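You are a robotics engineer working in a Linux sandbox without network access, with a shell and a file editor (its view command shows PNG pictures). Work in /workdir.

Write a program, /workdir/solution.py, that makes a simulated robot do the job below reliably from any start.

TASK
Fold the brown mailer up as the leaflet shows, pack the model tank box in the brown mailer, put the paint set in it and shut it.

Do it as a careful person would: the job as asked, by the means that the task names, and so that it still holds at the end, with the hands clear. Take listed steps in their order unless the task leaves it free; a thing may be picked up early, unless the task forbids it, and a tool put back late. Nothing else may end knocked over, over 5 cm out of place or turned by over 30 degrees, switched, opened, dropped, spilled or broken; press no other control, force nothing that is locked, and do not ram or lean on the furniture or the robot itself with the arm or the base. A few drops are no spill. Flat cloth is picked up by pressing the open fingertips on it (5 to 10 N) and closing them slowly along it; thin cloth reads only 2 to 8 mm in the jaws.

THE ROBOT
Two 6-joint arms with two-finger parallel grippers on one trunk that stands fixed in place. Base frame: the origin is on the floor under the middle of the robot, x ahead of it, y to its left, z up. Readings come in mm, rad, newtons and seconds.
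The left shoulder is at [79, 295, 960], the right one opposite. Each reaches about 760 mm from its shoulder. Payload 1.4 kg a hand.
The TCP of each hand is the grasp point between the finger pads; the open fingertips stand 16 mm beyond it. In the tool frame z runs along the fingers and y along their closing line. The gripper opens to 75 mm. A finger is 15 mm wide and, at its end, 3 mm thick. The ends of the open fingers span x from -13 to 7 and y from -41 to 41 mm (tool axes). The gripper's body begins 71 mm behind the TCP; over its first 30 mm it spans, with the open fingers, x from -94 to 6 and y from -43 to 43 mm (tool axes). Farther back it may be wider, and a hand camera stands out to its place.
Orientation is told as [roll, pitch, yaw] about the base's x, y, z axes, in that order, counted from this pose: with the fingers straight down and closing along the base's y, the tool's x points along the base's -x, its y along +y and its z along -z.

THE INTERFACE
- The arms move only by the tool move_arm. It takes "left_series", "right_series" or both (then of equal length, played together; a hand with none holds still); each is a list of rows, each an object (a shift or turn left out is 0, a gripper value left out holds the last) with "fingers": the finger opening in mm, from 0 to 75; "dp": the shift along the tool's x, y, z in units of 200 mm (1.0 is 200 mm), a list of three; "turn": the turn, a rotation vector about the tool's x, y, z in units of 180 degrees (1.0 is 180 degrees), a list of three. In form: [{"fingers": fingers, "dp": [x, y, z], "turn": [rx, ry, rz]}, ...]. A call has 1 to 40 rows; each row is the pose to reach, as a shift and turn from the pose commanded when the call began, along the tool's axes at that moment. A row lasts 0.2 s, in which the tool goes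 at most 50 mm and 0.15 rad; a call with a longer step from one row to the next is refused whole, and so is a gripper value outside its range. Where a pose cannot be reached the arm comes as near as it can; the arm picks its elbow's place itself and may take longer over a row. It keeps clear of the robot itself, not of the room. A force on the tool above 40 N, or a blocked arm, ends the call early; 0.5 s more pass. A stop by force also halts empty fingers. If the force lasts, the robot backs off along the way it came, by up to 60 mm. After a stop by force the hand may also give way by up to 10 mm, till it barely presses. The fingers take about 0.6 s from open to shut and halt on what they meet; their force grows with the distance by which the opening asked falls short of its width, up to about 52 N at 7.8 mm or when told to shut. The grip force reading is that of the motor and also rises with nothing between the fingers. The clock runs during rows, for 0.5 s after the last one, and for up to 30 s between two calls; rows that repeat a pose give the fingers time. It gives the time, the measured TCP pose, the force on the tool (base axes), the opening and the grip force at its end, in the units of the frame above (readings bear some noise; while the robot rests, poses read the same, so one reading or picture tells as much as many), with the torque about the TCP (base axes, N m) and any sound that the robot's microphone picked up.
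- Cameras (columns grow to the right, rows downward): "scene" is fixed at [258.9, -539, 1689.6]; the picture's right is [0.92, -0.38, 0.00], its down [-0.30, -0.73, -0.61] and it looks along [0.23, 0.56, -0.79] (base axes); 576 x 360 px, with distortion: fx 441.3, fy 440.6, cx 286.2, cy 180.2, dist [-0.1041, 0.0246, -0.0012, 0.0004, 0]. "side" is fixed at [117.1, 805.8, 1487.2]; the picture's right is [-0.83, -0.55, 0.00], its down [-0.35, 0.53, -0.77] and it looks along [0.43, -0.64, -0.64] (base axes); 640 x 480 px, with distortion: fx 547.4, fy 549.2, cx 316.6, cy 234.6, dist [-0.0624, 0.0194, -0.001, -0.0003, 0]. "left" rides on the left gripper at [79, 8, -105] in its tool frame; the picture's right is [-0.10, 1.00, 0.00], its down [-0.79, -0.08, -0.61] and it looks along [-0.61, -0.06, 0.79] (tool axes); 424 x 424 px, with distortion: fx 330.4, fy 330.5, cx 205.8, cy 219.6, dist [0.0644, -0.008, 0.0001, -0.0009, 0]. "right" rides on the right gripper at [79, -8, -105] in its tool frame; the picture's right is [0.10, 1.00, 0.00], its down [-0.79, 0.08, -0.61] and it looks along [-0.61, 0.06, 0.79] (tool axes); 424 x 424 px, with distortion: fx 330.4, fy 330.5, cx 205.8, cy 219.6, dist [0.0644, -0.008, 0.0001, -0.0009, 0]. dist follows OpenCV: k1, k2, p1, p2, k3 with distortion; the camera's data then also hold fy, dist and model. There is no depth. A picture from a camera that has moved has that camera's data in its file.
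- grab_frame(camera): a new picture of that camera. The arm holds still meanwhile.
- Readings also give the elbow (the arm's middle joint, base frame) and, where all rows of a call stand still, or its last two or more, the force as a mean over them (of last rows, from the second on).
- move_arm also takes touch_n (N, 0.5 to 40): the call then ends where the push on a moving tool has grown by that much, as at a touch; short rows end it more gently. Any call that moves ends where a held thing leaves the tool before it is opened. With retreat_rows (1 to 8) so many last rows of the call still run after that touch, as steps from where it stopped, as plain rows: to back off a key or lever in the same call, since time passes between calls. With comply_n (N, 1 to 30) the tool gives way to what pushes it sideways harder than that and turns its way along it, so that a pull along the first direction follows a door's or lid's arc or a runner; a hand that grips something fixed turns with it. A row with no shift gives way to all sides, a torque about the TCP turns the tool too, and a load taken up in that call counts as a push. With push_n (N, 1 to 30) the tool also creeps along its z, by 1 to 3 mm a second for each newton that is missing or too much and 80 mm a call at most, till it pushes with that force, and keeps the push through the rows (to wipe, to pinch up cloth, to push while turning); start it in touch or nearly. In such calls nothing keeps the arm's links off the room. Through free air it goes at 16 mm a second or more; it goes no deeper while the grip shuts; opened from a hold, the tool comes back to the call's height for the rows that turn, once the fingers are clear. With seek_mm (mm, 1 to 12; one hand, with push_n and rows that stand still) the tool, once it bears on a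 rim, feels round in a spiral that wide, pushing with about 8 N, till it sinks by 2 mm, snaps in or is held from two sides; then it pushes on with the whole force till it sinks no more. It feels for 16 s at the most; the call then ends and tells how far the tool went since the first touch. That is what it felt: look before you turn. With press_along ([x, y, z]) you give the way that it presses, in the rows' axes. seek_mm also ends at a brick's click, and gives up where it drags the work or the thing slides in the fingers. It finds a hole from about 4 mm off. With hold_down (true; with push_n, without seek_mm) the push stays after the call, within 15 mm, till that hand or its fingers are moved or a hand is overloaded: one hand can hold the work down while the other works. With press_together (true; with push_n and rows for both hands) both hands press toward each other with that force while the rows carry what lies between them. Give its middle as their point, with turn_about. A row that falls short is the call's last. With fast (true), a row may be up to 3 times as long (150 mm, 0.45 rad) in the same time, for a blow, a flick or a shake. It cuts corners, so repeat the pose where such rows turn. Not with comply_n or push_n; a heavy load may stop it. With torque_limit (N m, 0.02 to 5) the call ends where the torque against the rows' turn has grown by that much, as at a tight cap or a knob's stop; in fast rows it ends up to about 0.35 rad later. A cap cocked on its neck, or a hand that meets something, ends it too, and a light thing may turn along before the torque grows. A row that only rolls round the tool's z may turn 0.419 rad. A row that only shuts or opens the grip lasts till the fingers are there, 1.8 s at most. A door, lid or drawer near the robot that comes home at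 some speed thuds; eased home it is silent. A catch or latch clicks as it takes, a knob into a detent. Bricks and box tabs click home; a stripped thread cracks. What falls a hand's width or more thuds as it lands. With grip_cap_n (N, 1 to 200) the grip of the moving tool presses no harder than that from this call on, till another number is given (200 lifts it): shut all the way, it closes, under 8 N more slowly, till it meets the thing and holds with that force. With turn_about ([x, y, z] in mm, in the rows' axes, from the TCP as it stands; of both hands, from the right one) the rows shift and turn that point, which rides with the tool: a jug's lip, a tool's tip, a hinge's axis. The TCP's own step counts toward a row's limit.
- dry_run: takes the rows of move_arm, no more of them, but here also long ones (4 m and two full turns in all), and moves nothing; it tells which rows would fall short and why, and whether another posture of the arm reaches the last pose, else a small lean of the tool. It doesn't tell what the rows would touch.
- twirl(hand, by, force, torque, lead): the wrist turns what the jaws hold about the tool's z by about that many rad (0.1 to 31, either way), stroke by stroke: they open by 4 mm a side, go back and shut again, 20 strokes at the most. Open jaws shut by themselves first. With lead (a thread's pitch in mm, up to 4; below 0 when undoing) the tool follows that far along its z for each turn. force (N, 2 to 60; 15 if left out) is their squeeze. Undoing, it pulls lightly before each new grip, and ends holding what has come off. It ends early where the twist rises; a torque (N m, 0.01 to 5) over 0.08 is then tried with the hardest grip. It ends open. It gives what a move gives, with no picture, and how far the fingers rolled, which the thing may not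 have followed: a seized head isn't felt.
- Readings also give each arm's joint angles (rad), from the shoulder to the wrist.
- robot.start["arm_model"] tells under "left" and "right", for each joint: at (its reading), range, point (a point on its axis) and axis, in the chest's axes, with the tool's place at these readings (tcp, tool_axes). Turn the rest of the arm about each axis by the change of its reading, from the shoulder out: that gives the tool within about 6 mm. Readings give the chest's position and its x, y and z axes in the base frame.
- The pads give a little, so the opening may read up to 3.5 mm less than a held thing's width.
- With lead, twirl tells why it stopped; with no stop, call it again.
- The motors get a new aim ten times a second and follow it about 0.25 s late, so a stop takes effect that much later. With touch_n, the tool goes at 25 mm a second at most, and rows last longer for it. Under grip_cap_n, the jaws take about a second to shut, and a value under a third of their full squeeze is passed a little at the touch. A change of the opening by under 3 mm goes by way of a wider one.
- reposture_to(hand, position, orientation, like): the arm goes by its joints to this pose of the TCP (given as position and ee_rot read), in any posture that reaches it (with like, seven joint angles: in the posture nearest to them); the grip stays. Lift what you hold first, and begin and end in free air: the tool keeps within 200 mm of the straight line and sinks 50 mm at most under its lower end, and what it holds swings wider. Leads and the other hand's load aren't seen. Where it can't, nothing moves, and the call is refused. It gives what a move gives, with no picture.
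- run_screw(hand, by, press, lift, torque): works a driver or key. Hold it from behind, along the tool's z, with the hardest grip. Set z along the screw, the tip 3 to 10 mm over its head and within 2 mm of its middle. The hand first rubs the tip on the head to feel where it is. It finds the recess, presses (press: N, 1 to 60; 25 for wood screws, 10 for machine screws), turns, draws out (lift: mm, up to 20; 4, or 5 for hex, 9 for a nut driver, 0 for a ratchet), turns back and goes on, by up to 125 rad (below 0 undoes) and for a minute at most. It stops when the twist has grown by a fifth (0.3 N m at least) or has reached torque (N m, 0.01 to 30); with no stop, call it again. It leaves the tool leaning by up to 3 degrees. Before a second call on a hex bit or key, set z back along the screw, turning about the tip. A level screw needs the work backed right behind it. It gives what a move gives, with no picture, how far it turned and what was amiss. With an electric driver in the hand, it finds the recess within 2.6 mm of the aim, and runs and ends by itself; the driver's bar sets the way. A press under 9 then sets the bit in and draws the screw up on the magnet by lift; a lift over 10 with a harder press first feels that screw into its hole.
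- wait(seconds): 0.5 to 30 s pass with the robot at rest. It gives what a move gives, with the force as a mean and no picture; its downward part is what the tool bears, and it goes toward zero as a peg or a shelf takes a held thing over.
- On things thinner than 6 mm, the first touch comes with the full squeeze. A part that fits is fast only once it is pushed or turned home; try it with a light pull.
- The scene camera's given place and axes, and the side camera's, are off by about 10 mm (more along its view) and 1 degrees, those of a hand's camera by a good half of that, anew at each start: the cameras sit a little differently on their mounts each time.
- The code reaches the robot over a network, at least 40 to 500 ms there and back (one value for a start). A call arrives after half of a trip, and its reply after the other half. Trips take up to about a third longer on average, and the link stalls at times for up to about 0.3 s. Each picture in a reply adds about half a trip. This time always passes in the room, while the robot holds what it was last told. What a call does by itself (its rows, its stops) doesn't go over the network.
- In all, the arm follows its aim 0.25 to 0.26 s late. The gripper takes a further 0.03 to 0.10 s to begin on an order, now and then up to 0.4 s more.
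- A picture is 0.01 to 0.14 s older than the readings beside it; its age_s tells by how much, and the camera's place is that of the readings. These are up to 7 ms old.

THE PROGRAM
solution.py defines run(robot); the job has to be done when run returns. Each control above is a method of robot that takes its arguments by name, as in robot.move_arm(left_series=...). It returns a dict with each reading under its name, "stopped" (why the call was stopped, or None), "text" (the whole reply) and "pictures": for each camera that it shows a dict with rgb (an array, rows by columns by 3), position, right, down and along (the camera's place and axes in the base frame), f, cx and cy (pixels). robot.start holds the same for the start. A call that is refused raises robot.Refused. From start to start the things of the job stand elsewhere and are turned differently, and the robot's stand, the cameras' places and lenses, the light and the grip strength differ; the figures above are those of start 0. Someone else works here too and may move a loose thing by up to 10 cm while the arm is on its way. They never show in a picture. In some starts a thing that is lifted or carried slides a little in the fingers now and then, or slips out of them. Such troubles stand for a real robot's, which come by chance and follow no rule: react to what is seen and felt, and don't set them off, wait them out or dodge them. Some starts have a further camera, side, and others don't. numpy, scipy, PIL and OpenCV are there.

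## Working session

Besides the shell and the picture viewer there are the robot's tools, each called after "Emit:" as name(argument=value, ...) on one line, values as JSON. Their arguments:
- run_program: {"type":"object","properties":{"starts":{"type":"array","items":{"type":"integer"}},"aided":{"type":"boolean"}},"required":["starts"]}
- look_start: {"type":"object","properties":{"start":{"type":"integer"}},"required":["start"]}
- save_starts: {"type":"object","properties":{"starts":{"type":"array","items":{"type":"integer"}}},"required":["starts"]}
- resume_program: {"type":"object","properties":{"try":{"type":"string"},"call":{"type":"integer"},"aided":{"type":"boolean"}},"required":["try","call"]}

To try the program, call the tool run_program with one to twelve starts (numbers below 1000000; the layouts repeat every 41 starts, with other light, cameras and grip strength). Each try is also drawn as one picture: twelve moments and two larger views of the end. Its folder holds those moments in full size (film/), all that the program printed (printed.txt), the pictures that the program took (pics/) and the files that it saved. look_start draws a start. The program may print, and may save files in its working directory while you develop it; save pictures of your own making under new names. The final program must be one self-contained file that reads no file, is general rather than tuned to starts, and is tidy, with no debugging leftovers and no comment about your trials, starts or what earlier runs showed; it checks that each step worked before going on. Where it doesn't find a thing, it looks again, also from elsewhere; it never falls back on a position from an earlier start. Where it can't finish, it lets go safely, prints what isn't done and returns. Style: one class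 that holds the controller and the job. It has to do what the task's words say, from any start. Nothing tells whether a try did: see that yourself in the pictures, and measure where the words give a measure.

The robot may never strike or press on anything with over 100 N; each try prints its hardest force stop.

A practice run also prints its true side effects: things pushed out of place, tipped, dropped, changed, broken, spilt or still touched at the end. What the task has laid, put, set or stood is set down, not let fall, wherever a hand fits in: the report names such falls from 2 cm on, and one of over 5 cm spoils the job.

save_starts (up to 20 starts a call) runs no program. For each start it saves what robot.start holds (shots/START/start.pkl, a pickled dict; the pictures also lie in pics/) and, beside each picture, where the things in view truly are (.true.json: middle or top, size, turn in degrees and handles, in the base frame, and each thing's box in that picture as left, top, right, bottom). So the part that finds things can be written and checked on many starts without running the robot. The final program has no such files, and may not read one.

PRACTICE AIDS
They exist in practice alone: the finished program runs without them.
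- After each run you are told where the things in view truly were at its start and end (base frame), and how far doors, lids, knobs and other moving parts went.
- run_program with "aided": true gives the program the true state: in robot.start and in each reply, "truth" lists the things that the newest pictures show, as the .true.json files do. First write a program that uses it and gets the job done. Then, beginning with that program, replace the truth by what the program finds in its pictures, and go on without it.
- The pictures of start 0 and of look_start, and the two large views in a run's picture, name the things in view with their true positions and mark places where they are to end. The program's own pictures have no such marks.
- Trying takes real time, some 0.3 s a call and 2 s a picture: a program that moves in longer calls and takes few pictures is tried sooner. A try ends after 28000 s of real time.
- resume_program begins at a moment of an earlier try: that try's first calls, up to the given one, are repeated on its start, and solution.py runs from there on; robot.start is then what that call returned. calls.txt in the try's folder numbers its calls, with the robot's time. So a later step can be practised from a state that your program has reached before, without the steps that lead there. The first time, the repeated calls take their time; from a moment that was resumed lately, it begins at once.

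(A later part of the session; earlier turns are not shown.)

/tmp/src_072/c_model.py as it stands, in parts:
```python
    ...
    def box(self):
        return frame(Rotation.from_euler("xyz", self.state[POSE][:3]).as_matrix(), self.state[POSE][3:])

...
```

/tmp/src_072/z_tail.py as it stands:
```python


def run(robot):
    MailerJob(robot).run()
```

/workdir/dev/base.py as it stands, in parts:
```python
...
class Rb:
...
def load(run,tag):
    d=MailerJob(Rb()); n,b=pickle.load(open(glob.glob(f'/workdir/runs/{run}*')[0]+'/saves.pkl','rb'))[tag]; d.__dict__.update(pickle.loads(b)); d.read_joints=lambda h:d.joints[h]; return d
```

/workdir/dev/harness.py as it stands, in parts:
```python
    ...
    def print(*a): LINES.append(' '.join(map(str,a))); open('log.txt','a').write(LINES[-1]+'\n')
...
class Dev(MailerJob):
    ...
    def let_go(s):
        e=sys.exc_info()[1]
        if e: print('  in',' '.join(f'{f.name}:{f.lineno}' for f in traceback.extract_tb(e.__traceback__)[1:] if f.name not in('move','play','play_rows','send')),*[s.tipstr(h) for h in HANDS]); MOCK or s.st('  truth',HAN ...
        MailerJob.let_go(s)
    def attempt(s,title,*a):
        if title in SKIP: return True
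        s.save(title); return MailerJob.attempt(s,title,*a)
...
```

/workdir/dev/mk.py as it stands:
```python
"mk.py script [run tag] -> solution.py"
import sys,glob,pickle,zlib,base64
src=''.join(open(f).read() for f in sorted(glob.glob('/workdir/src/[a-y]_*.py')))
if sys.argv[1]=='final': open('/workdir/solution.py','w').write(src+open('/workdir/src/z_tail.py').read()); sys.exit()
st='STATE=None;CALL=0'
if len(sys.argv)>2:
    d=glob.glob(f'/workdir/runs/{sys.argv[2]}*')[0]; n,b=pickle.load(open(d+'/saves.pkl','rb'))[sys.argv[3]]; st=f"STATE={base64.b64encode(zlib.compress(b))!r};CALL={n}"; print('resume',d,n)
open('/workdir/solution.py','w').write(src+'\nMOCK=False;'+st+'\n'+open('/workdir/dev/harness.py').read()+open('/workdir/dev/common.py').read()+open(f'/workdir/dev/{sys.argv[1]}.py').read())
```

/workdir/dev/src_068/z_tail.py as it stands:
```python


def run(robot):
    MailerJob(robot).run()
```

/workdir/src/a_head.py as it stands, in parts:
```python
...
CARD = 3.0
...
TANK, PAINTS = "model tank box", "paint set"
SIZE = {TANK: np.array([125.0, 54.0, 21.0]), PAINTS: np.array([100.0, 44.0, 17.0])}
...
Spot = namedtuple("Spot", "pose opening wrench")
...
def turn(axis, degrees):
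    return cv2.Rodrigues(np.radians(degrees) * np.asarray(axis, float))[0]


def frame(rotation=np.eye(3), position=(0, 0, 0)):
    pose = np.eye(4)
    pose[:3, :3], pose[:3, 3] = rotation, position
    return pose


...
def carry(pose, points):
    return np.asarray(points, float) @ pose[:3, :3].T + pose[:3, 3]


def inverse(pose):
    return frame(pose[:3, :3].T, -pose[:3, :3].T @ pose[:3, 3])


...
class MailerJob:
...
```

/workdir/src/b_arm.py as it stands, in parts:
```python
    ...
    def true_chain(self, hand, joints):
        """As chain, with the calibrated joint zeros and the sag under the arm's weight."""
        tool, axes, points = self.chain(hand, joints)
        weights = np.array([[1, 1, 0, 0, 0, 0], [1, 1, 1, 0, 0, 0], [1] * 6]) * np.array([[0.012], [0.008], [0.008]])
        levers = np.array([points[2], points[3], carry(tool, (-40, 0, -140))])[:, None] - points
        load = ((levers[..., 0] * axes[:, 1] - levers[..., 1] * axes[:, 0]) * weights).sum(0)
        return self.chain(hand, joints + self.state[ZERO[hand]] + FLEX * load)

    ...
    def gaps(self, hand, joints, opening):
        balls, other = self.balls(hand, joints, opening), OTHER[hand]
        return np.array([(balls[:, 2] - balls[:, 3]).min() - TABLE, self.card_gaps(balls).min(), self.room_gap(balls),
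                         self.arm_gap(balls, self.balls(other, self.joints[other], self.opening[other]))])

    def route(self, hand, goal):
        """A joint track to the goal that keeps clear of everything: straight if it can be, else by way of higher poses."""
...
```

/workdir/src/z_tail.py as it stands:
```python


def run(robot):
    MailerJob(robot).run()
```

```bash
cd /workdir; cat dev/tip.py; cat dev/pic.py; cat dev/rd.py
```

```text
"tip.py run a b hand: tip in the mailer's side frame"
import sys; sys.path.insert(0,'/workdir/dev'); from base import *
d0=glob.glob(f'/workdir/runs/{sys.argv[1]}*')[0]; R=pickle.load(open(d0+'/read.pkl','rb')); L,am=pickle.load(open(d0+'/log.pkl','rb')); a,b,h=int(sys.argv[2]),int(sys.argv[3]),sys.argv[4]
rb=Rb(); rb.start=dict(Rb.start,arm_model=am); d=MailerJob(rb); f=lambda x:','.join(f'{y:.0f}' for y in x)
for n,k,r in R:
    if a<=n<=b and k!='grab_frame':
        d.state=next((l for l in L if l['n']>n),L[-1])['state']; d.reading=r; B=inverse(d.side(h)); o=OTHER[h]; T=B@d.tool(h)
        print(n,f"t{r['clock']:.0f} ({f(carry(T,TIP))}) z({f(100*T[:3,2])}) F({f(B[:3,:3]@r[h+'_contact_force'])}) g{r[h+'_opening']}/{r[h+'_grip_force']:.0f} | o({f(carry(B@d.tool(o),TIP))}) g{r[o+'_opening']}",r.get('heard') or '')
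"pic.py cols width RUN:call[:cam] ... -> /tmp/m.png from log.pkl"
import sys,pickle,glob,cv2,numpy as np
cols,w=int(sys.argv[1]),int(sys.argv[2]); C={}; ims=[]
for a in sys.argv[3:]:
    r,n=a.split(':')[:2]; d=glob.glob(f'/workdir/runs/{r}')[0]
    if d not in C: C[d]=pickle.load(open(d+'/log.pkl','rb'))[0]
    l=min(C[d],key=lambda l:abs(l['n']-int(n))); im=l['shot']['rgb'][...,::-1]; im=cv2.resize(im,(w,w*im.shape[0]//im.shape[1]),interpolation=cv2.INTER_CUBIC); im=np.pad(im,((0,w-im.shape[0]),(0,0),(0,0)))
    cv2.putText(im,f"{r[-3:]}:{l['n']}",(3,14),0,.5,(0,255,255),1); ims.append(im)
ims+=[ims[0]*0]*(-len(ims)%cols); cv2.imwrite('/tmp/m.png',np.vstack([np.hstack(ims[i:i+cols]) for i in range(0,len(ims),cols)]))
"rd.py run a b hand: readings"
import sys,pickle,glob,numpy as np
np.set_printoptions(precision=1,suppress=True,linewidth=200)
R=pickle.load(open(glob.glob(f'/workdir/runs/{sys.argv[1]}*')[0]+'/read.pkl','rb')); a,b=int(sys.argv[2]),int(sys.argv[3]); h=sys.argv[4]; o='left' if h=='right' else 'right'
for n,k,r in R:
    if a<=n<=b and k!='grab_frame': print(n,k[:4],f"t{r['clock']:.1f}",np.array(r[h+'_position']),'F',np.array(r[h+'_contact_force']),f"g{r[h+'_opening']}/{r[h+'_grip_force']}",*([np.degrees(r[h+'_joint angles']).round()] if len(sys.argv)>5 else ['| o',np.array(r[o+'_position'])]),(r.get('stopped') or '')[:40])
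```

```bash
cd /workdir; cat runs/077_start138/log.txt | cut -c1-200 | tail -30; cat > /tmp/tk.py <<'E'
import sys; sys.path.insert(0,'/workdir/dev'); from base import *
for d0 in sorted(glob.glob('/workdir/runs/07[28]_*')):
    try: L,am=pickle.load(open(d0+'/log.pkl','rb')); R=pickle.load(open(d0+'/read.pkl','rb'))
    except Exception as e: print(d0,e); continue
    ns=[l['n'] for l in L if 'slide' in l['where'] and l['camera']=='left']
    if not ns: continue
    o=d0[-12:]
    for l in L:
        if l['n']>=ns[0] and l['n']<ns[-1]+12:
            T={t['name']:t for t in l['truth']}; t=T.get('model tank box'); m=T.get('brown mailer')
            if t and m:
                p=carry(inverse(frame(turn(Z,m['yaw']),m['centre'])),t['centre']); o+=f" | {l['n']} ({p[0]:.0f},{p[1]:.0f},{t['centre'][2]-750:.0f}) y{(t['yaw']-m['yaw']+90)%180-90:.0f} t{t['tilt']}"
            elif t: o+=f" | {l['n']} z{t['centre'][2]-750:.0f} t{t['tilt']}"
    o+=' G '+' '.join(f"{r['left_grip_force']:.0f}" for n,k,r in R if ns[-1]<n<ns[-1]+7)+' T '+' '.join(f"{r['clock']-R[ns[-1]-1][2]['clock']:.1f}" for n,k,r in R if ns[-1]<n<ns[-1]+7)
    print(o)
E
python /tmp/tk.py
```

```text
[414 t747] close_wing l q63 e(-1,4,1) lid=2/-0 lw=2
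[422 t765] close_wing l q49 lid=1 lw=23
[430 t782] close_wing l q56 lid=1 lw=92
[435 t790] close_wing l q61
== fold the right wing 435
[449 t810] close_wing r q55
[451 t812] close_wing r q57 e(2,4,2) lid=3/-0 rw=4
[461 t831] close_wing r q58 e(1,9,1) lid=-2 rw=90
[466 t839] close_wing r q59 e(-0,5,1) lw=82/96
== shut the lid 466
[469 t844] shut l q43
  land hold_side rise1 l(80,-35,68) m(2,-1,-2) F(1,1,11) g20.5/0 [117.  20. -69.]
[475 t855] shut r q68 e(2,8,1) lid=-1 tuck=1
[486 t873] shut r q67 e(3,6,2) lid=1 tuck=50
[493 t885] shut_lid:1521.2 r(-1,36,176) m(-2,2,-1) F(-2,4,2) g62.1/0 back=91 lid=9 tuck=59 lw=96 ri=94 rw=91 x=377 yaw=-102
[495 t888] shut_lid:1521.4 r(0,5,143) m(-0,5,2) F(-2,2,4) g62.0/0 lid=27 tuck=85
[497 t890] shut_lid:1522.1 l(24,79,53) m(1,0,-1) F(1,-2,-0) g26.4/0 
[499 t891] shut_lid:1523.1 l(25,74,53) m(2,4,-1) F(-0,8,-3) g26.2/0 
[501 t893] shut_lid:1526.2 r(2,-6,118) m(2,-4,-2) F(1,-1,8) g47.1/2 l(24,70,52) m(1,-1,-2) F(-1,5,-0) g26.1/0 lid=34 tuck=103 x=380 y=-45 yaw=-99
[503 t894] shut_lid:1526.4 r(1,-7,107) m(1,-4,-3) F(-1,1,3) g32.8/4 l(24,69,51) m(1,-2,-2) F(0,4,0) g26.8/0 lid=42 tuck=132 x=378
[505 t896] shut_lid:1526.5 r(3,-14,93) m(2,-1,-1) F(-1,1,5) g34.1/2 l(24,69,51) m(1,-2,-2) F(-0,4,-1) g26.4/0 lid=55
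[507 t898] shut_lid:1528.1 r(4,-17,76) m(4,1,-2) F(2,-3,4) g34.1/4 lid=69 tuck=135
[509 t900] shut_lid:1533.2 r(1,-30,74) m(1,2,-1) F(3,-3,4) g49.3/5 l(24,70,51) m(1,-0,-3) F(-1,3,-1) g26.7/0 lid=72 tuck=105 rfe=89 x=374
[511 t901] shut_lid:1533.3 r(1,-36,71) m(1,2,-3) F(3,-3,3) g54.0/1 l(24,70,51) m(1,-0,-2) F(-0,4,-0) g26.7/0 lid=79 tuck=99 rt=85 y=-43
[513 t903] shut_lid:1534.2 r(3,-42,63) m(2,1,-1) F(3,-3,18) g61.9/0 l(24,81,53) m(1,2,-0) F(1,-4,1) g26.7/0 lid=91 tuck=88 x=371
[515 t906] shut_lid:1535.2 l(134,79,54) m(0,-0,1) F(-1,-2,-1) g26.7/0 r(0,-42,114) m(-0,2,-0) F(1,-1,-2) g61.6/0 lid=88 tuck=91
[517 t908] shut r q87 lid=84/88 tuck=94
[523 t918] shut r q85 lid=83/90 tuck=92
The mailer is folded, packed and shut.
[530 t930] end lid=90 lfe=89 lo=90 lt=86 li=94 rfe=89 rbe=90 ro=90 rt=85 ri=94 rw=91 x=371 y=-44 yaw=-98Traceback (most recent call last):
  File "/tmp/tk.py", line 14, in <module>
    o+=' G '+' '.join(f"{r['left_grip_force']:.0f}" for n,k,r in R if ns[-1]<n<ns[-1]+7)+' T '+' '.join(f"{r['clock']-R[ns[-1]-1][2]['clock']:.1f}" for n,k,r in R if ns[-1]<n<ns[-1]+7)
                                                                                               ~~~~~~~~^^^^^^^^^^^^^^^^^^^^^^^^^^^^^^^^^^^^^^^^^^^^^^^^^^^^^^^^^^^^^^^^^^^^^^^^^^^^^^^^^
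  File "/tmp/tk.py", line 14, in <genexpr>
    o+=' G '+' '.join(f"{r['left_grip_force']:.0f}" for n,k,r in R if ns[-1]<n<ns[-1]+7)+' T '+' '.join(f"{r['clock']-R[ns[-1]-1][2]['clock']:.1f}" for n,k,r in R if ns[-1]<n<ns[-1]+7)
                                                                                                                      ~~~~~~~~~~~~~~^^^^^^^^^
KeyError: 'clock'
```

```bash
cd /workdir; cat > /tmp/tk.py <<'E'
import sys; sys.path.insert(0,'/workdir/dev'); from base import *
for d0 in sorted(glob.glob('/workdir/runs/07[28]_*')):
    try: L,am=pickle.load(open(d0+'/log.pkl','rb')); R=pickle.load(open(d0+'/read.pkl','rb'))
    except Exception as e: print(d0,e); continue
    ns=[l['n'] for l in L if 'slide' in l['where'] and l['camera']=='left']
    if not ns: continue
    o=d0[-12:]
    for l in L:
        if l['n']>=ns[0] and l['n']<ns[-1]+12:
            T={t['name']:t for t in l['truth']}; t=T.get('model tank box'); m=T.get('brown mailer')
            if t and m:
                p=carry(inverse(frame(turn(Z,m['yaw']),m['centre'])),t['centre']); o+=f" | {l['n']} ({p[0]:.0f},{p[1]:.0f},{t['centre'][2]-750:.0f}) y{(t['yaw']-m['yaw']+90)%180-90:.0f} t{t['tilt']}"
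            elif t: o+=f" | {l['n']} z{t['centre'][2]-750:.0f} t{t['tilt']}"
    rr=[r for n,k,r in R if ns[-1]<n<ns[-1]+8 and 'clock' in r]
    o+=' G '+' '.join(f"{r['left_grip_force']:.0f}/{r['left_opening']:.0f}" for r in rr)
    print(o)
E
python /tmp/tk.py
```

```text
072_start124 | 300 (-256,284,49) y-78 t1 | 302 (-4,-1,96) y-1 t1 | 310 (-6,3,13) y-1 t0 | 312 (-6,3,13) y-1 t0 G 18/53 19/53 18/53 19/53 0/63 0/63 0/75
072_start125 | 331 (-323,189,48) y84 t1 | 333 (4,-7,94) y-2 t2 | 341 (-0,-2,13) y-1 t0 | 343 (-0,-2,13) y-1 t0 G 19/53 19/53 19/53 19/53 0/62 0/62 0/74
072_start126 | 329 (-338,180,49) y79 t1 | 331 (2,-1,89) y-1 t1 | 339 (-1,-1,13) y-1 t0 | 341 (-1,-1,13) y-1 t0 G 18/53 18/53 18/53 18/53 0/63 0/63 0/75
072_start127 | 314 (-328,196,49) y-50 t1 | 316 (-2,0,92) y-1 t1 | 324 (-3,2,13) y0 t0 | 326 (-3,2,13) y0 t0 G 19/53 19/53 20/53 19/53 0/63 0/63 0/75
072_start130 | 304 (-246,269,52) y39 t0 | 306 (-1,1,93) y2 t1 | 314 (-4,3,13) y2 t0 | 316 (-4,3,13) y2 t0 G 18/53 17/53 17/53 17/53 0/63 0/63 0/75
072_start131 | 327 (-332,194,55) y-32 t0 | 329 (1,0,90) y0 t2 | 335 (-6,0,13) y0 t0 | 337 (-6,0,13) y0 t0 G 17/53 18/53 0/63 0/63 0/75 0/75
072_start132 | 302 (-140,303,47) y63 t0 | 304 (-1,1,92) y1 t0 | 312 (-4,2,13) y1 t0 | 314 (-4,2,13) y1 t0 G 20/53 20/53 20/53 20/53 0/63 0/63 0/75
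072_start133 | 308 (-339,183,50) y-78 t0 | 310 (-1,-3,94) y-1 t0 | 318 (-2,0,13) y-1 t0 | 320 (-2,0,13) y-1 t0 G 18/53 18/53 18/53 18/53 0/63 0/63 0/75
072_start135 | 318 (-311,213,49) y-43 t0 | 320 (-1,-1,93) y0 t0 | 328 (-5,-1,13) y1 t0 | 330 (-5,-1,13) y1 t0 G 19/53 18/53 18/53 19/53 0/63 0/63 0/75
072_start138 | 300 (-346,171,50) y-25 t0 | 303 (-3,2,88) y0 t1 | 311 (-3,2,13) y-1 t0 | 313 (-3,2,13) y-1 t0 G 17/53 17/53 17/53 18/53 0/63 0/63 0/75
072_start139 | 338 (-307,231,52) y74 t0 | 340 (-1,1,89) y1 t2 | 348 (-7,8,21) y-1 t10 | 349 (-7,8,21) y-1 t10 | 350 (-7,8,21) y-1 t10 G 20/53 20/53 20/53 20/53 0/63 0/63 0/75
072_start142 | 307 (-363,138,52) y-19 t0 | 309 (7,-1,87) y0 t1 | 317 (-1,1,13) y0 t0 | 319 (-1,1,13) y0 t0 G 20/53 20/53 20/53 20/53 0/63 0/63 0/75
078_start164 | 337 (-340,309,47) y-52 t1 | 339 (2,-1,94) y-1 t1 | 347 (-2,-1,13) y0 t0 | 349 (-2,-1,13) y0 t0 G 18/53 18/53 19/53 18/53 0/63 0/63 0/75
078_start169 | 299 (-348,160,52) y-37 t0 | 302 (-2,1,90) y0 t0 | 310 (-2,0,13) y0 t0 | 312 (-2,0,13) y0 t0 G 17/53 17/53 18/53 17/53 0/63 0/63 0/75
078_start177 | 325 (-202,262,46) y30 t1 | 327 (-2,-6,92) y0 t1 | 335 (-5,-2,13) y0 t0 | 337 (-5,-2,13) y0 t0 | 338 (-5,-2,13) y0 t0 G 20/53 19/53 20/53 19/53 0/63 0/63 0/75
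078_start178 | 306 (-135,333,48) y-22 t0 | 308 (-1,4,85) y0 t3 | 316 (-4,1,13) y0 t0 | 318 (-4,1,13) y0 t0 G 20/53 20/53 20/53 20/53 0/63 0/63 0/75
078_start182 | 334 (-324,197,50) y-58 t0 | 336 (0,2,96) y-1 t1 | 342 (-3,1,13) y-1 t0 | 344 (-3,1,13) y-1 t0 G 17/53 18/53 0/63 0/63 0/75 0/75
078_start185 | 355 (-173,283,49) y8 t1 | 357 (-7,5,92) y0 t3 | 364 (-9,2,13) y0 t0 | 366 (-9,2,13) y0 t0 G 17/53 17/53 17/53 0/63 0/63 0/75
078_start187 | 292 (-234,211,50) y-30 t0 | 294 (0,-1,90) y0 t0 | 302 (-0,-1,13) y0 t0 | 304 (-0,-1,13) y0 t0 G 19/53 19/53 19/53 18/53 0/63 0/63 0/75
078_start190 | 311 (-331,119,51) y-59 t0 | 313 (-0,4,96) y0 t1 | 321 (-3,4,13) y0 t0 | 323 (-3,4,13) y0 t0 G 19/53 19/53 19/53 19/53 0/66 0/63 0/75
078_start200 | 315 (-331,289,51) y-64 t0 | 317 (4,-4,94) y0 t1 | 325 (3,-1,13) y0 t0 | 327 (3,-1,13) y0 t0 G 19/53 19/53 19/53 18/53 1/64 0/64 0/75
078_start202 | 375 (-340,195,55) y-84 t0 | 377 (-1,-4,88) y-1 t1 | 385 (-5,2,13) y-1 t0 | 387 (-5,2,13) y-1 t0 G 18/53 19/53 18/53 19/53 0/63 0/63 0/75
078_start203 | 339 (-254,287,51) y-53 t1 | 341 (-3,1,87) y1 t1 | 350 (-2,3,18) y0 t5 | 352 (-3,1,13) y0 t0 G 17/53 18/53 18/53 18/53 0/63 0/63 0/75
```

```bash
cd /workdir; cat dev/base.py; cat > /tmp/rt.py <<'E'
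import sys; sys.path.insert(0,'/workdir/dev'); from base import *
np.set_printoptions(precision=0,suppress=True,linewidth=250)
for r in sys.argv[1:]:
    d0=glob.glob('/workdir/runs/'+r)[0]
    L,am=pickle.load(open(d0+'/log.pkl','rb')); R=pickle.load(open(d0+'/read.pkl','rb'))
    S=pickle.load(open(d0+'/saves.pkl','rb'))
    ls=[l for l in L if 'slide' in l['where'] and l['camera']=='left']
    rb=Rb(); rb.start=dict(Rb.start,arm_model=am); d=MailerJob(rb); d.__dict__.update(pickle.loads(S['pack the model tank box'][1]))
    l=ls[0]; d.state=l['state']; d.things=l['things']; d.joints=dict(l['joints']); d.opening=dict(l['opening'])
    t={t['name']:t for t in l['truth']}['model tank box']; P=frame(turn(Z,t['yaw']),np.array(t['centre'])+np.r_[l['bias'],-10.5])
    held=inverse(d.true_chain('left',l['read']['left'])[0])@P
    length,width,height=SIZE[TANK]
    corners = [(u * (length - height) / 2, v * (width - height) / 2, height / 2) for u in np.linspace(-1, 1, 5) for v in (-1, 1)]
    d.load['left']=np.c_[carry(held, corners), np.full(10, 0.7 * height)]
    goal=Spot(d.true_chain('left',ls[1]['joints']['left'])[0],45,np.zeros(6))
    tr=d.route('left',goal)
    B=inverse(d.box())
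    print(r,len(tr),'rows; joints',np.degrees(l['joints']['left']),np.degrees(tr[-1][0]),[f"{x['clock']:.1f}" for n,k,x in R if l['n']-2<n<ls[1]['n'] and 'clock' in x])
    print('  z',np.array([(d.true_chain('left',j)[0]@held)[2,3]-750 for j,_,_ in tr]))
    print('  tilt',np.array([np.degrees(np.arccos((d.true_chain('left',j)[0]@held)[2,2])) for j,_,_ in tr]))
    print('  gap',np.array([d.gaps('left',j,54).min() for j,_,_ in tr]))
E
python /tmp/rt.py 072_start138 072_start142 078_start169 072_start131 072_start135 078_start190 078_start187
```

```text
import sys,glob,pickle,numpy as np
G={}; exec(compile(''.join(open(f).read() for f in sorted(glob.glob('/workdir/src/[a-y]_*.py'))),'src','exec'),G); globals().update({k:v for k,v in G.items() if not k.startswith('__')})
np.set_printoptions(precision=1,suppress=True,linewidth=200)
class Rb:
    class Refused(Exception): pass
    start=pickle.load(open('/workdir/shots/6/start.pkl','rb'))
def load(run,tag):
    d=MailerJob(Rb()); n,b=pickle.load(open(glob.glob(f'/workdir/runs/{run}*')[0]+'/saves.pkl','rb'))[tag]; d.__dict__.update(pickle.loads(b)); d.read_joints=lambda h:d.joints[h]; return d
072_start138 27 rows; joints [ -5.  13. 130.  37. 110.  95.] [47. 40. 79. 40. 87. -8.] ['570.6', '580.3', '581.8']
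  z [ 63.  85. 104. 122. 136. 149. 153. 158. 163. 167. 171. 175. 178. 181. 184. 186. 188. 189. 190. 191. 191. 192. 175. 156. 134. 109.  82.]
  tilt [0. 0. 0. 0. 0. 0. 2. 4. 5. 6. 7. 8. 8. 8. 8. 8. 7. 6. 5. 4. 2. 0. 0. 0. 0. 0. 0.]
  gap [58. 73. 58. 48. 38. 32. 46. 54. 59. 65. 69. 69. 68. 68. 65. 53. 48. 48. 44. 37. 43. 61. 45. 35. 24. 19. 14.]
072_start142 22 rows; joints [ -2.   9. 135.  31.  70. -76.] [49. 52. 57. 49. 87. -5.] ['656.7', '663.3']
  z [ 65.  87. 107. 125. 139. 151. 163. 173. 181. 188. 194. 198. 200. 201. 200. 198. 194. 178. 159. 137. 112.  84.]
  tilt [0. 0. 0. 0. 0. 0. 1. 2. 3. 3. 4. 4. 3. 3. 2. 1. 0. 0. 0. 0. 0. 0.]
  gap [ 61.  63.  48.  32.  25.  31.  46.  62.  79.  94. 108.  83.  73.  62.  37.  29.  49.  38.  27.  17.  13.   9.]
078_start169 26 rows; joints [  6.  16. 126.  36. 108.  92.] [49. 53. 56. 49. 85. -7.] ['566.2', '575.6', '576.6']
  z [ 65.  87. 107. 124. 139. 151. 158. 164. 170. 175. 180. 184. 187. 190. 192. 194. 195. 195. 195. 195. 194. 178. 158. 136. 111.  84.]
  tilt [0. 0. 0. 0. 0. 0. 2. 3. 5. 6. 7. 7. 8. 8. 7. 7. 6. 5. 4. 2. 0. 0. 0. 0. 0. 0.]
  gap [60. 82. 75. 62. 47. 40. 48. 57. 64. 72. 79. 85. 92. 96. 70. 61. 55. 52. 38. 34. 49. 43. 37. 30. 24. 18.]
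072_start131 25 rows; joints [-14.  13. 130.  35. 109.  81.] [42. 35. 87. 40. 87. -9.] ['634.6', '644.4']
  z [ 67.  89. 108. 126. 141. 153. 158. 162. 167. 171. 175. 179. 182. 185. 188. 190. 192. 194. 195. 196. 180. 160. 138. 113.  86.]
  tilt [0. 0. 0. 0. 0. 0. 2. 3. 4. 5. 6. 6. 7. 7. 6. 6. 5. 4. 3. 1. 1. 1. 1. 1. 1.]
  gap [62. 77. 61. 49. 38. 36. 48. 54. 59. 55. 53. 51. 51. 53. 55. 47. 41. 30. 28. 47. 42. 34. 23. 18. 14.]
072_start135 24 rows; joints [-10.  18. 124.  32. 109.  70.] [ 44.  35.  87.  38.  86. -11.] ['635.3', '644.3']
  z [ 63.  85. 105. 122. 137. 149. 154. 159. 163. 167. 171. 175. 179. 182. 185. 188. 191. 193. 195. 179. 159. 137. 112.  85.]
  tilt [0. 0. 0. 0. 0. 0. 2. 3. 4. 5. 5. 5. 5. 5. 5. 4. 3. 2. 1. 1. 1. 1. 1. 1.]
  gap [59. 81. 90. 75. 62. 53. 63. 68. 69. 65. 63. 62. 58. 49. 39. 33. 24. 31. 56. 44. 33. 22. 17. 13.]
078_start190 28 rows; joints [-16.  -0. 145.  27.  99.  52.] [ 42.  42.  74.  53.  90. -10.] ['572.5', '579.9']
  z [ 49.  57.  65.  73.  82.  91. 100. 109. 119. 128. 137. 147. 156. 166. 175. 177. 177. 177. 176. 175. 176. 173. 167. 157. 144. 128. 108.  87.]
  tilt [1. 2. 2. 3. 3. 4. 4. 4. 3. 3. 3. 2. 1. 1. 0. 0. 1. 1. 0. 0. 0. 0. 0. 1. 1. 1. 1. 1.]
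  gap [35. 39. 41. 42. 43. 46. 50. 56. 63. 69. 76. 85. 85. 76. 74. 54. 46. 44. 52. 41. 63. 54. 45. 31. 25. 22. 22. 22.]
078_start187 23 rows; joints [ 13.  35.  97.  41.  68. -78.] [ 52.  53.  57.  48.  84. -10.] ['567.6', '573.5']
  z [ 79. 115. 149. 182. 214. 243. 248. 253. 258. 262. 266. 270. 273. 276. 278. 281. 283. 253. 221. 188. 154. 119.  83.]
  tilt [1. 1. 1. 1. 1. 1. 1. 2. 3. 3. 4. 4. 3. 3. 2. 1. 1. 1. 1. 1. 1. 1. 1.]
  gap [ 75. 110. 109. 109. 121. 145. 142. 126. 106.  94.  93.  79.  65.  59.  59.  66.  80.  56.  37.  30.  24.  19.  14.]
```

```bash
cd /workdir; cat > /tmp/tk.py <<'E'
import sys; sys.path.insert(0,'/workdir/dev'); from base import *
for r in sys.argv[1:]:
    d0=glob.glob('/workdir/runs/'+r)[0]
    L,am=pickle.load(open(d0+'/log.pkl','rb')); o=r; last=None
    for l in L:
        T={t['name']:t for t in l['truth']}; t=T.get('model tank box'); m=T.get('brown mailer')
        if t and m:
            p=carry(inverse(frame(turn(Z,m['yaw']),m['centre'])),t['centre']); inside=np.abs(p[:2]).max()<60
            s=f"in({p[0]:.0f},{p[1]:.0f},{t['centre'][2]-750:.0f}) y{(t['yaw']-m['yaw']+90)%180-90:.0f} t{t['tilt']}" if inside else f"({t['centre'][0]:.0f},{t['centre'][1]:.0f},{t['centre'][2]-750:.0f}) y{t['yaw']:.0f}"
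            if s!=last: o+=f" | {l['n']} {s}"
            last=s
    print(o)
E
python /tmp/tk.py 072_start138 072_start142 078_start169 078_start187 072_start131; grep -h "slip\|left the tool\|heard" runs/078_start169/log.txt runs/072_start138/log.txt runs/072_start142/log.txt | cut -c1-150; python - <<'E'
import pickle
R=pickle.load(open('/workdir/runs/078_start169/read.pkl','rb'))
for n,k,r in R:
    if n in(297,298,300,306,307): print(n,r['text'][:1200],'\n')
E
```

```text
072_start138 | 2 (354,335,10) y98 | 32 (332,337,10) y99 | 300 (333,337,50) y99 | 303 in(-3,2,88) y0 t1 | 311 in(-3,2,13) y-1 t0 | 330 in(-3,3,13) y-1 t0 | 353 in(-1,1,13) y-1 t0 | 369 in(-1,2,14) y-1 t0 | 381 in(-1,2,13) y-1 t0 | 401 in(-1,3,13) y-1 t0 | 403 in(-1,4,13) y-1 t0 | 413 in(-2,4,13) y-1 t0 | 439 in(-1,4,13) y-2 t0 | 451 in(-2,3,13) y-2 t0 | 485 in(-1,3,13) y-2 t0 | 516 in(-1,2,13) y-2 t0 | 549 in(-2,1,13) y-3 t0
072_start142 | 2 (452,211,10) y92 | 32 (327,286,10) y102 | 307 (326,286,52) y103 | 309 in(7,-1,87) y0 t1 | 317 in(-1,1,13) y0 t0 | 338 in(-2,1,13) y-1 t0 | 355 in(-2,2,14) y-1 t0 | 357 in(-2,2,13) y-1 t0 | 377 in(-5,2,13) y-1 t0 | 394 in(-5,2,14) y-1 t0 | 396 in(-5,3,14) y-1 t0 | 405 in(-4,2,13) y-1 t0 | 435 in(-5,3,13) y-1 t0 | 455 in(-4,2,13) y-1 t0 | 466 in(-5,3,13) y-2 t0 | 475 in(-4,1,13) y-2 t0 | 508 in(-4,0,13) y-3 t0 | 531 in(-4,-1,13) y-3 t0 | 539 in(-4,-3,13) y-3 t0 | 570 in(-5,-3,13) y-4 t0
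078_start169 | 2 (468,260,10) y-98 | 32 (356,280,10) y-96 | 299 (352,281,52) y-95 | 302 in(-2,1,90) y0 t0 | 310 in(-2,0,13) y0 t0 | 330 in(-2,2,13) y0 t0 | 345 in(-3,3,13) y0 t0 | 375 in(-1,2,13) y0 t0 | 392 in(0,2,14) y0 t0 | 394 in(-1,3,14) y0 t0 | 403 in(-1,2,14) y-1 t0 | 408 in(-1,2,13) y0 t0 | 421 in(0,3,13) y0 t0 | 423 in(-0,2,13) y0 t0 | 431 in(-1,3,13) y0 t0 | 437 in(0,3,13) y0 t0 | 455 in(-1,3,13) y0 t0 | 465 in(1,2,13) y0 t0 | 476 in(0,3,13) y0 t0 | 478 in(0,3,13) y-1 t0 | 480 in(1,2,13) y0 t0 | 484 in(-0,2,13) y0 t0 | 494 in(1,2,13) y0 t0
078_start187 | 2 (512,138,10) y85 | 286 (454,189,10) y89 | 292 (453,189,50) y89 | 294 in(0,-1,90) y0 t0 | 302 in(-0,-1,13) y0 t0 | 323 in(-1,2,13) y-1 t0 | 340 in(-2,2,13) y-1 t0 | 362 in(-2,2,13) y0 t0 | 378 in(-2,2,14) y-1 t0 | 390 in(-3,2,14) y-1 t0 | 395 in(-2,2,13) y0 t0 | 410 in(-2,4,13) y0 t0 | 421 in(-3,2,13) y0 t0 | 426 in(-2,3,13) y-1 t0 | 437 in(-1,2,13) y-1 t0 | 459 in(-2,3,13) y-1 t0 | 461 in(-2,3,13) y-2 t0 | 463 in(-2,3,13) y-1 t0
072_start131 | 2 (409,294,10) y-100 | 31 (322,381,10) y-83 | 327 (323,381,55) y-83 | 329 in(1,0,90) y0 t2 | 335 in(-6,0,13) y0 t0 | 354 in(-7,-2,13) y0 t0 | 374 in(-8,-1,13) y0 t0 | 390 in(-7,-1,14) y-1 t0 | 410 in(-8,-1,13) y-1 t0 | 415 in(-7,-1,13) y0 t0 | 430 in(-7,0,14) y-1 t0 | 440 in(-7,-1,13) y-1 t0 | 456 in(-8,-1,13) y-1 t0 | 466 in(-7,-1,13) y-1 t0 | 476 in(-7,-0,13) y-2 t0 | 507 in(-7,-2,13) y-1 t0 | 530 in(-7,-1,13) y-1 t0 | 540 in(-6,-2,13) y-2 t0 | 563 in(-7,-2,13) y-2 t0 | 573 in(-6,-3,13) y-2 t0
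  TXT 199 heard: click
  TXT 257 heard: click
  TXT 195 heard: click
  TXT 258 heard: click
  TXT 444 stopped in row 14 (right hand): the held thing left the tool; the commanded pose is now the measured one
  TXT 201 heard: click
  TXT 264 heard: click
297 clock: 564.6
left_position: [355.0, 283.0, 766.9]
left_ee_rot: [-0.024, -0.321, 1.515]
left_contact_force: [0.3, -1.5, 2.5]
left_mean force: [-0.04, -0.29, 2.78]
left_torque: [0.05, 0.05, 0.08]
left_opening: 53.0
left_grip_force: 17.8
left_joint angles: [0.093, 0.407, 0.0, 2.257, 0.464, 1.892, 1.602]
left_elbow: [185.8, 290.0, 1198.6]
right_position: [310.5, -294.4, 944.0]
right_ee_rot: [-0.025, -0.05, 1.012]
right_contact_force: [0.8, 0.7, -0.1]
right_mean force: [0.48, 0.04, -0.48]
right_torque: [0.0, -0.03, 0.02]
right_opening: 75.1
right_grip_force: 0.1
right_joint angles: [0.141, -0.017, 0.0, 1.977, 1.129, 1.548, -0.869]
right_elbow: [74.5, -296.6, 1224.8]
left joints allow a turn about the tool's z of: [3.84, -0.349]
chest position: [0.0, -0.0, 960.0]
chest axes: [[1.0, 0.0, 0.0], [0.0, 1.0, 0.0], [0.0, 0.0, 1.0]] 

298 clock: 566.2
left_position: [354.0, 282.8, 809.2]
left_ee_rot: [-0.023, -0.321, 1.512]
left_contact_force: [1.5, -0.2, -2.4]
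left_torque: [-0.05, -0.02, -0.06]
left_opening: 53.0
left_grip_force: 17.8
left_joint angles: [0.096, 0.284, 0.0, 2.206, 0.639, 1.894, 1.602]
left_elbow: [152.5, 291.2, 1214.5]
right_position: [310.6, -294.4, 944.0]
right_ee_rot: [-0.025, -0.05, 1.012]
right_contact_force: [1.5, 1.3, 0.0]
right_torque: [-0.01, -0.02, 0.01]
right_opening: 75.1
right_grip_force: 0.0
right_joint angles: [0.141, -0.017, 0.0, 1.977, 1.129, 1.548, -0.869]
right_elbow: [74.5, -296.6, 1224.8]
left joints allow a turn about the tool's z of: [3.84, -0.349]
chest position: [0.0, -0.0, 960.0]
chest axes: [[1.0, 0.0, 0.0], [0.0, 1.0, 0.0], [0.0, 0.0, 1.0]] 

300 clock: 575.6
left_position: [383.9, -89.9, 881.9]
left_ee_rot: [-0.037, -0.37, -0.99]
left_contact_force: [-5.3, 6.1, -0.7]
left_torque: [0.05, 0.01, 0.05]
left_opening: 53.0
left_grip_force: 17.8
left_joint angles: [0.86, 0.808, 0.0, 1.082, 0.887, 1.487, -0.12]
left_elbow: [195.9, 138.6, 1141.8]
right_position: [310.7, -294.5, 944.3]
right_ee_rot: [-0.025, -0.05, 1.012]
right_contact_force: [0.9, 0.2, -1.0]
right_torque: [0.06, 0.02, 0.02]
right_opening: 75.1
right_grip_force: 0.0
right_joint angles: [0.141, -0.017, 0.0, 1.977, 1.129, 1.548, -0.869]
right_elbow: [74.5, -296.6, 1224.8]
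left joints allow a turn about the tool's z of: [1.92, -2.269]
chest position: [0.0, -0.0, 960.0]
chest axes: [[1.0, 0.0, 0.0], [0.0, 1.0, 0.0], [0.0, 0.0, 1.0]] 

306 clock: 582.0
left_position: [395.3, -105.3, 774.9]
left_ee_rot: [-0.037, -0.365, -0.992]
left_contact_force: [0.1, 0.7, 7.8]
left_torque: [0.16, 0.26, 0.0]
left_opening: 53.0
left_grip_force: 17.3
left_joint angles: [0.864, 1.018, 0.0, 1.131, 0.635, 1.489, -0.119]
left_elbow: [217.9, 112.2, 1096.4]
right_position: [310.8, -294.5, 944.6]
right_ee_rot: [-0.026, -0.051, 1.011]
right_contact_force: [1.0, 0.1, -0.6]
right_torque: [0.03, 0.02, 0.03]
right_opening: 75.1
right_grip_force: 0.0
right_joint angles: [0.141, -0.017, 0.0, 1.977, 1.129, 1.548, -0.869]
right_elbow: [74.5, -296.6, 1224.8]
left joints allow a turn about the tool's z of: [1.92, -2.269]
chest position: [-0.1, -0.0, 960.0]
chest axes: [[1.0, 0.0, 0.0001], [0.0, 1.0, 0.0], [-0.0001, 0.0, 1.0]] 

307 clock: 583.4
left_position: [395.9, -105.4, 775.2]
left_ee_rot: [-0.033, -0.365, -0.991]
left_contact_force: [-3.2, 3.8, 4.6]
left_mean force: [-2.61, 3.46, 4.87]
left_torque: [0.08, 0.01, 0.03]
left_opening: 62.6
left_grip_force: 0.0
left_joint angles: [0.864, 1.019, 0.0, 1.127, 0.637, 1.492, -0.12]
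left_elbow: [218.4, 115.4, 1099.0]
right_position: [310.8, -294.5, 944.6]
right_ee_rot: [-0.026, -0.051, 1.011]
right_contact_force: [0.6, 0.2, -1.0]
right_mean force: [0.52, 0.04, -0.48]
right_torque: [0.01, 0.03, 0.0]
right_opening: 75.1
right_grip_force: 0.1
right_joint angles: [0.141, -0.017, 0.0, 1.977, 1.129, 1.548, -0.869]
right_elbow: [74.5, -296.6, 1224.8]
left joints allow a turn about the tool's z of: [1.92, -2.269]
chest position: [0.0, -0.0, 960.0]
chest axes: [[1.0, 0.0, 0.0001], [0.0, 1.0, 0.0], [-0.0001, 0.0, 1.0]] 
```

```bash
cd /workdir; cat dev/common.py; cat dev/t2.py; cat > dev/t2.py <<'E'
def script(d):
    d.attempt("pack the model tank box", partial(d.pack, TANK, CARD), "left", [])
    d.let_go()
E
python dev/mk.py t2 078_start169 "pack the model tank box"
```

```text
import os
CFG=eval(os.environ.get('CFG','(359,-21,-83,180,(369,354,121),(631,-86,11))'))
WATCH.update(shut_lid=(2,'right'))
SKIP+=["find the mailer","make room","lay the blank out","raise the front wall","raise the back wall","close the right side","close the left side","pack the model tank box"]
def script(d):
    d.st('begin',HANDS,True)
    d.run()
resume /workdir/runs/078_start169 272
```

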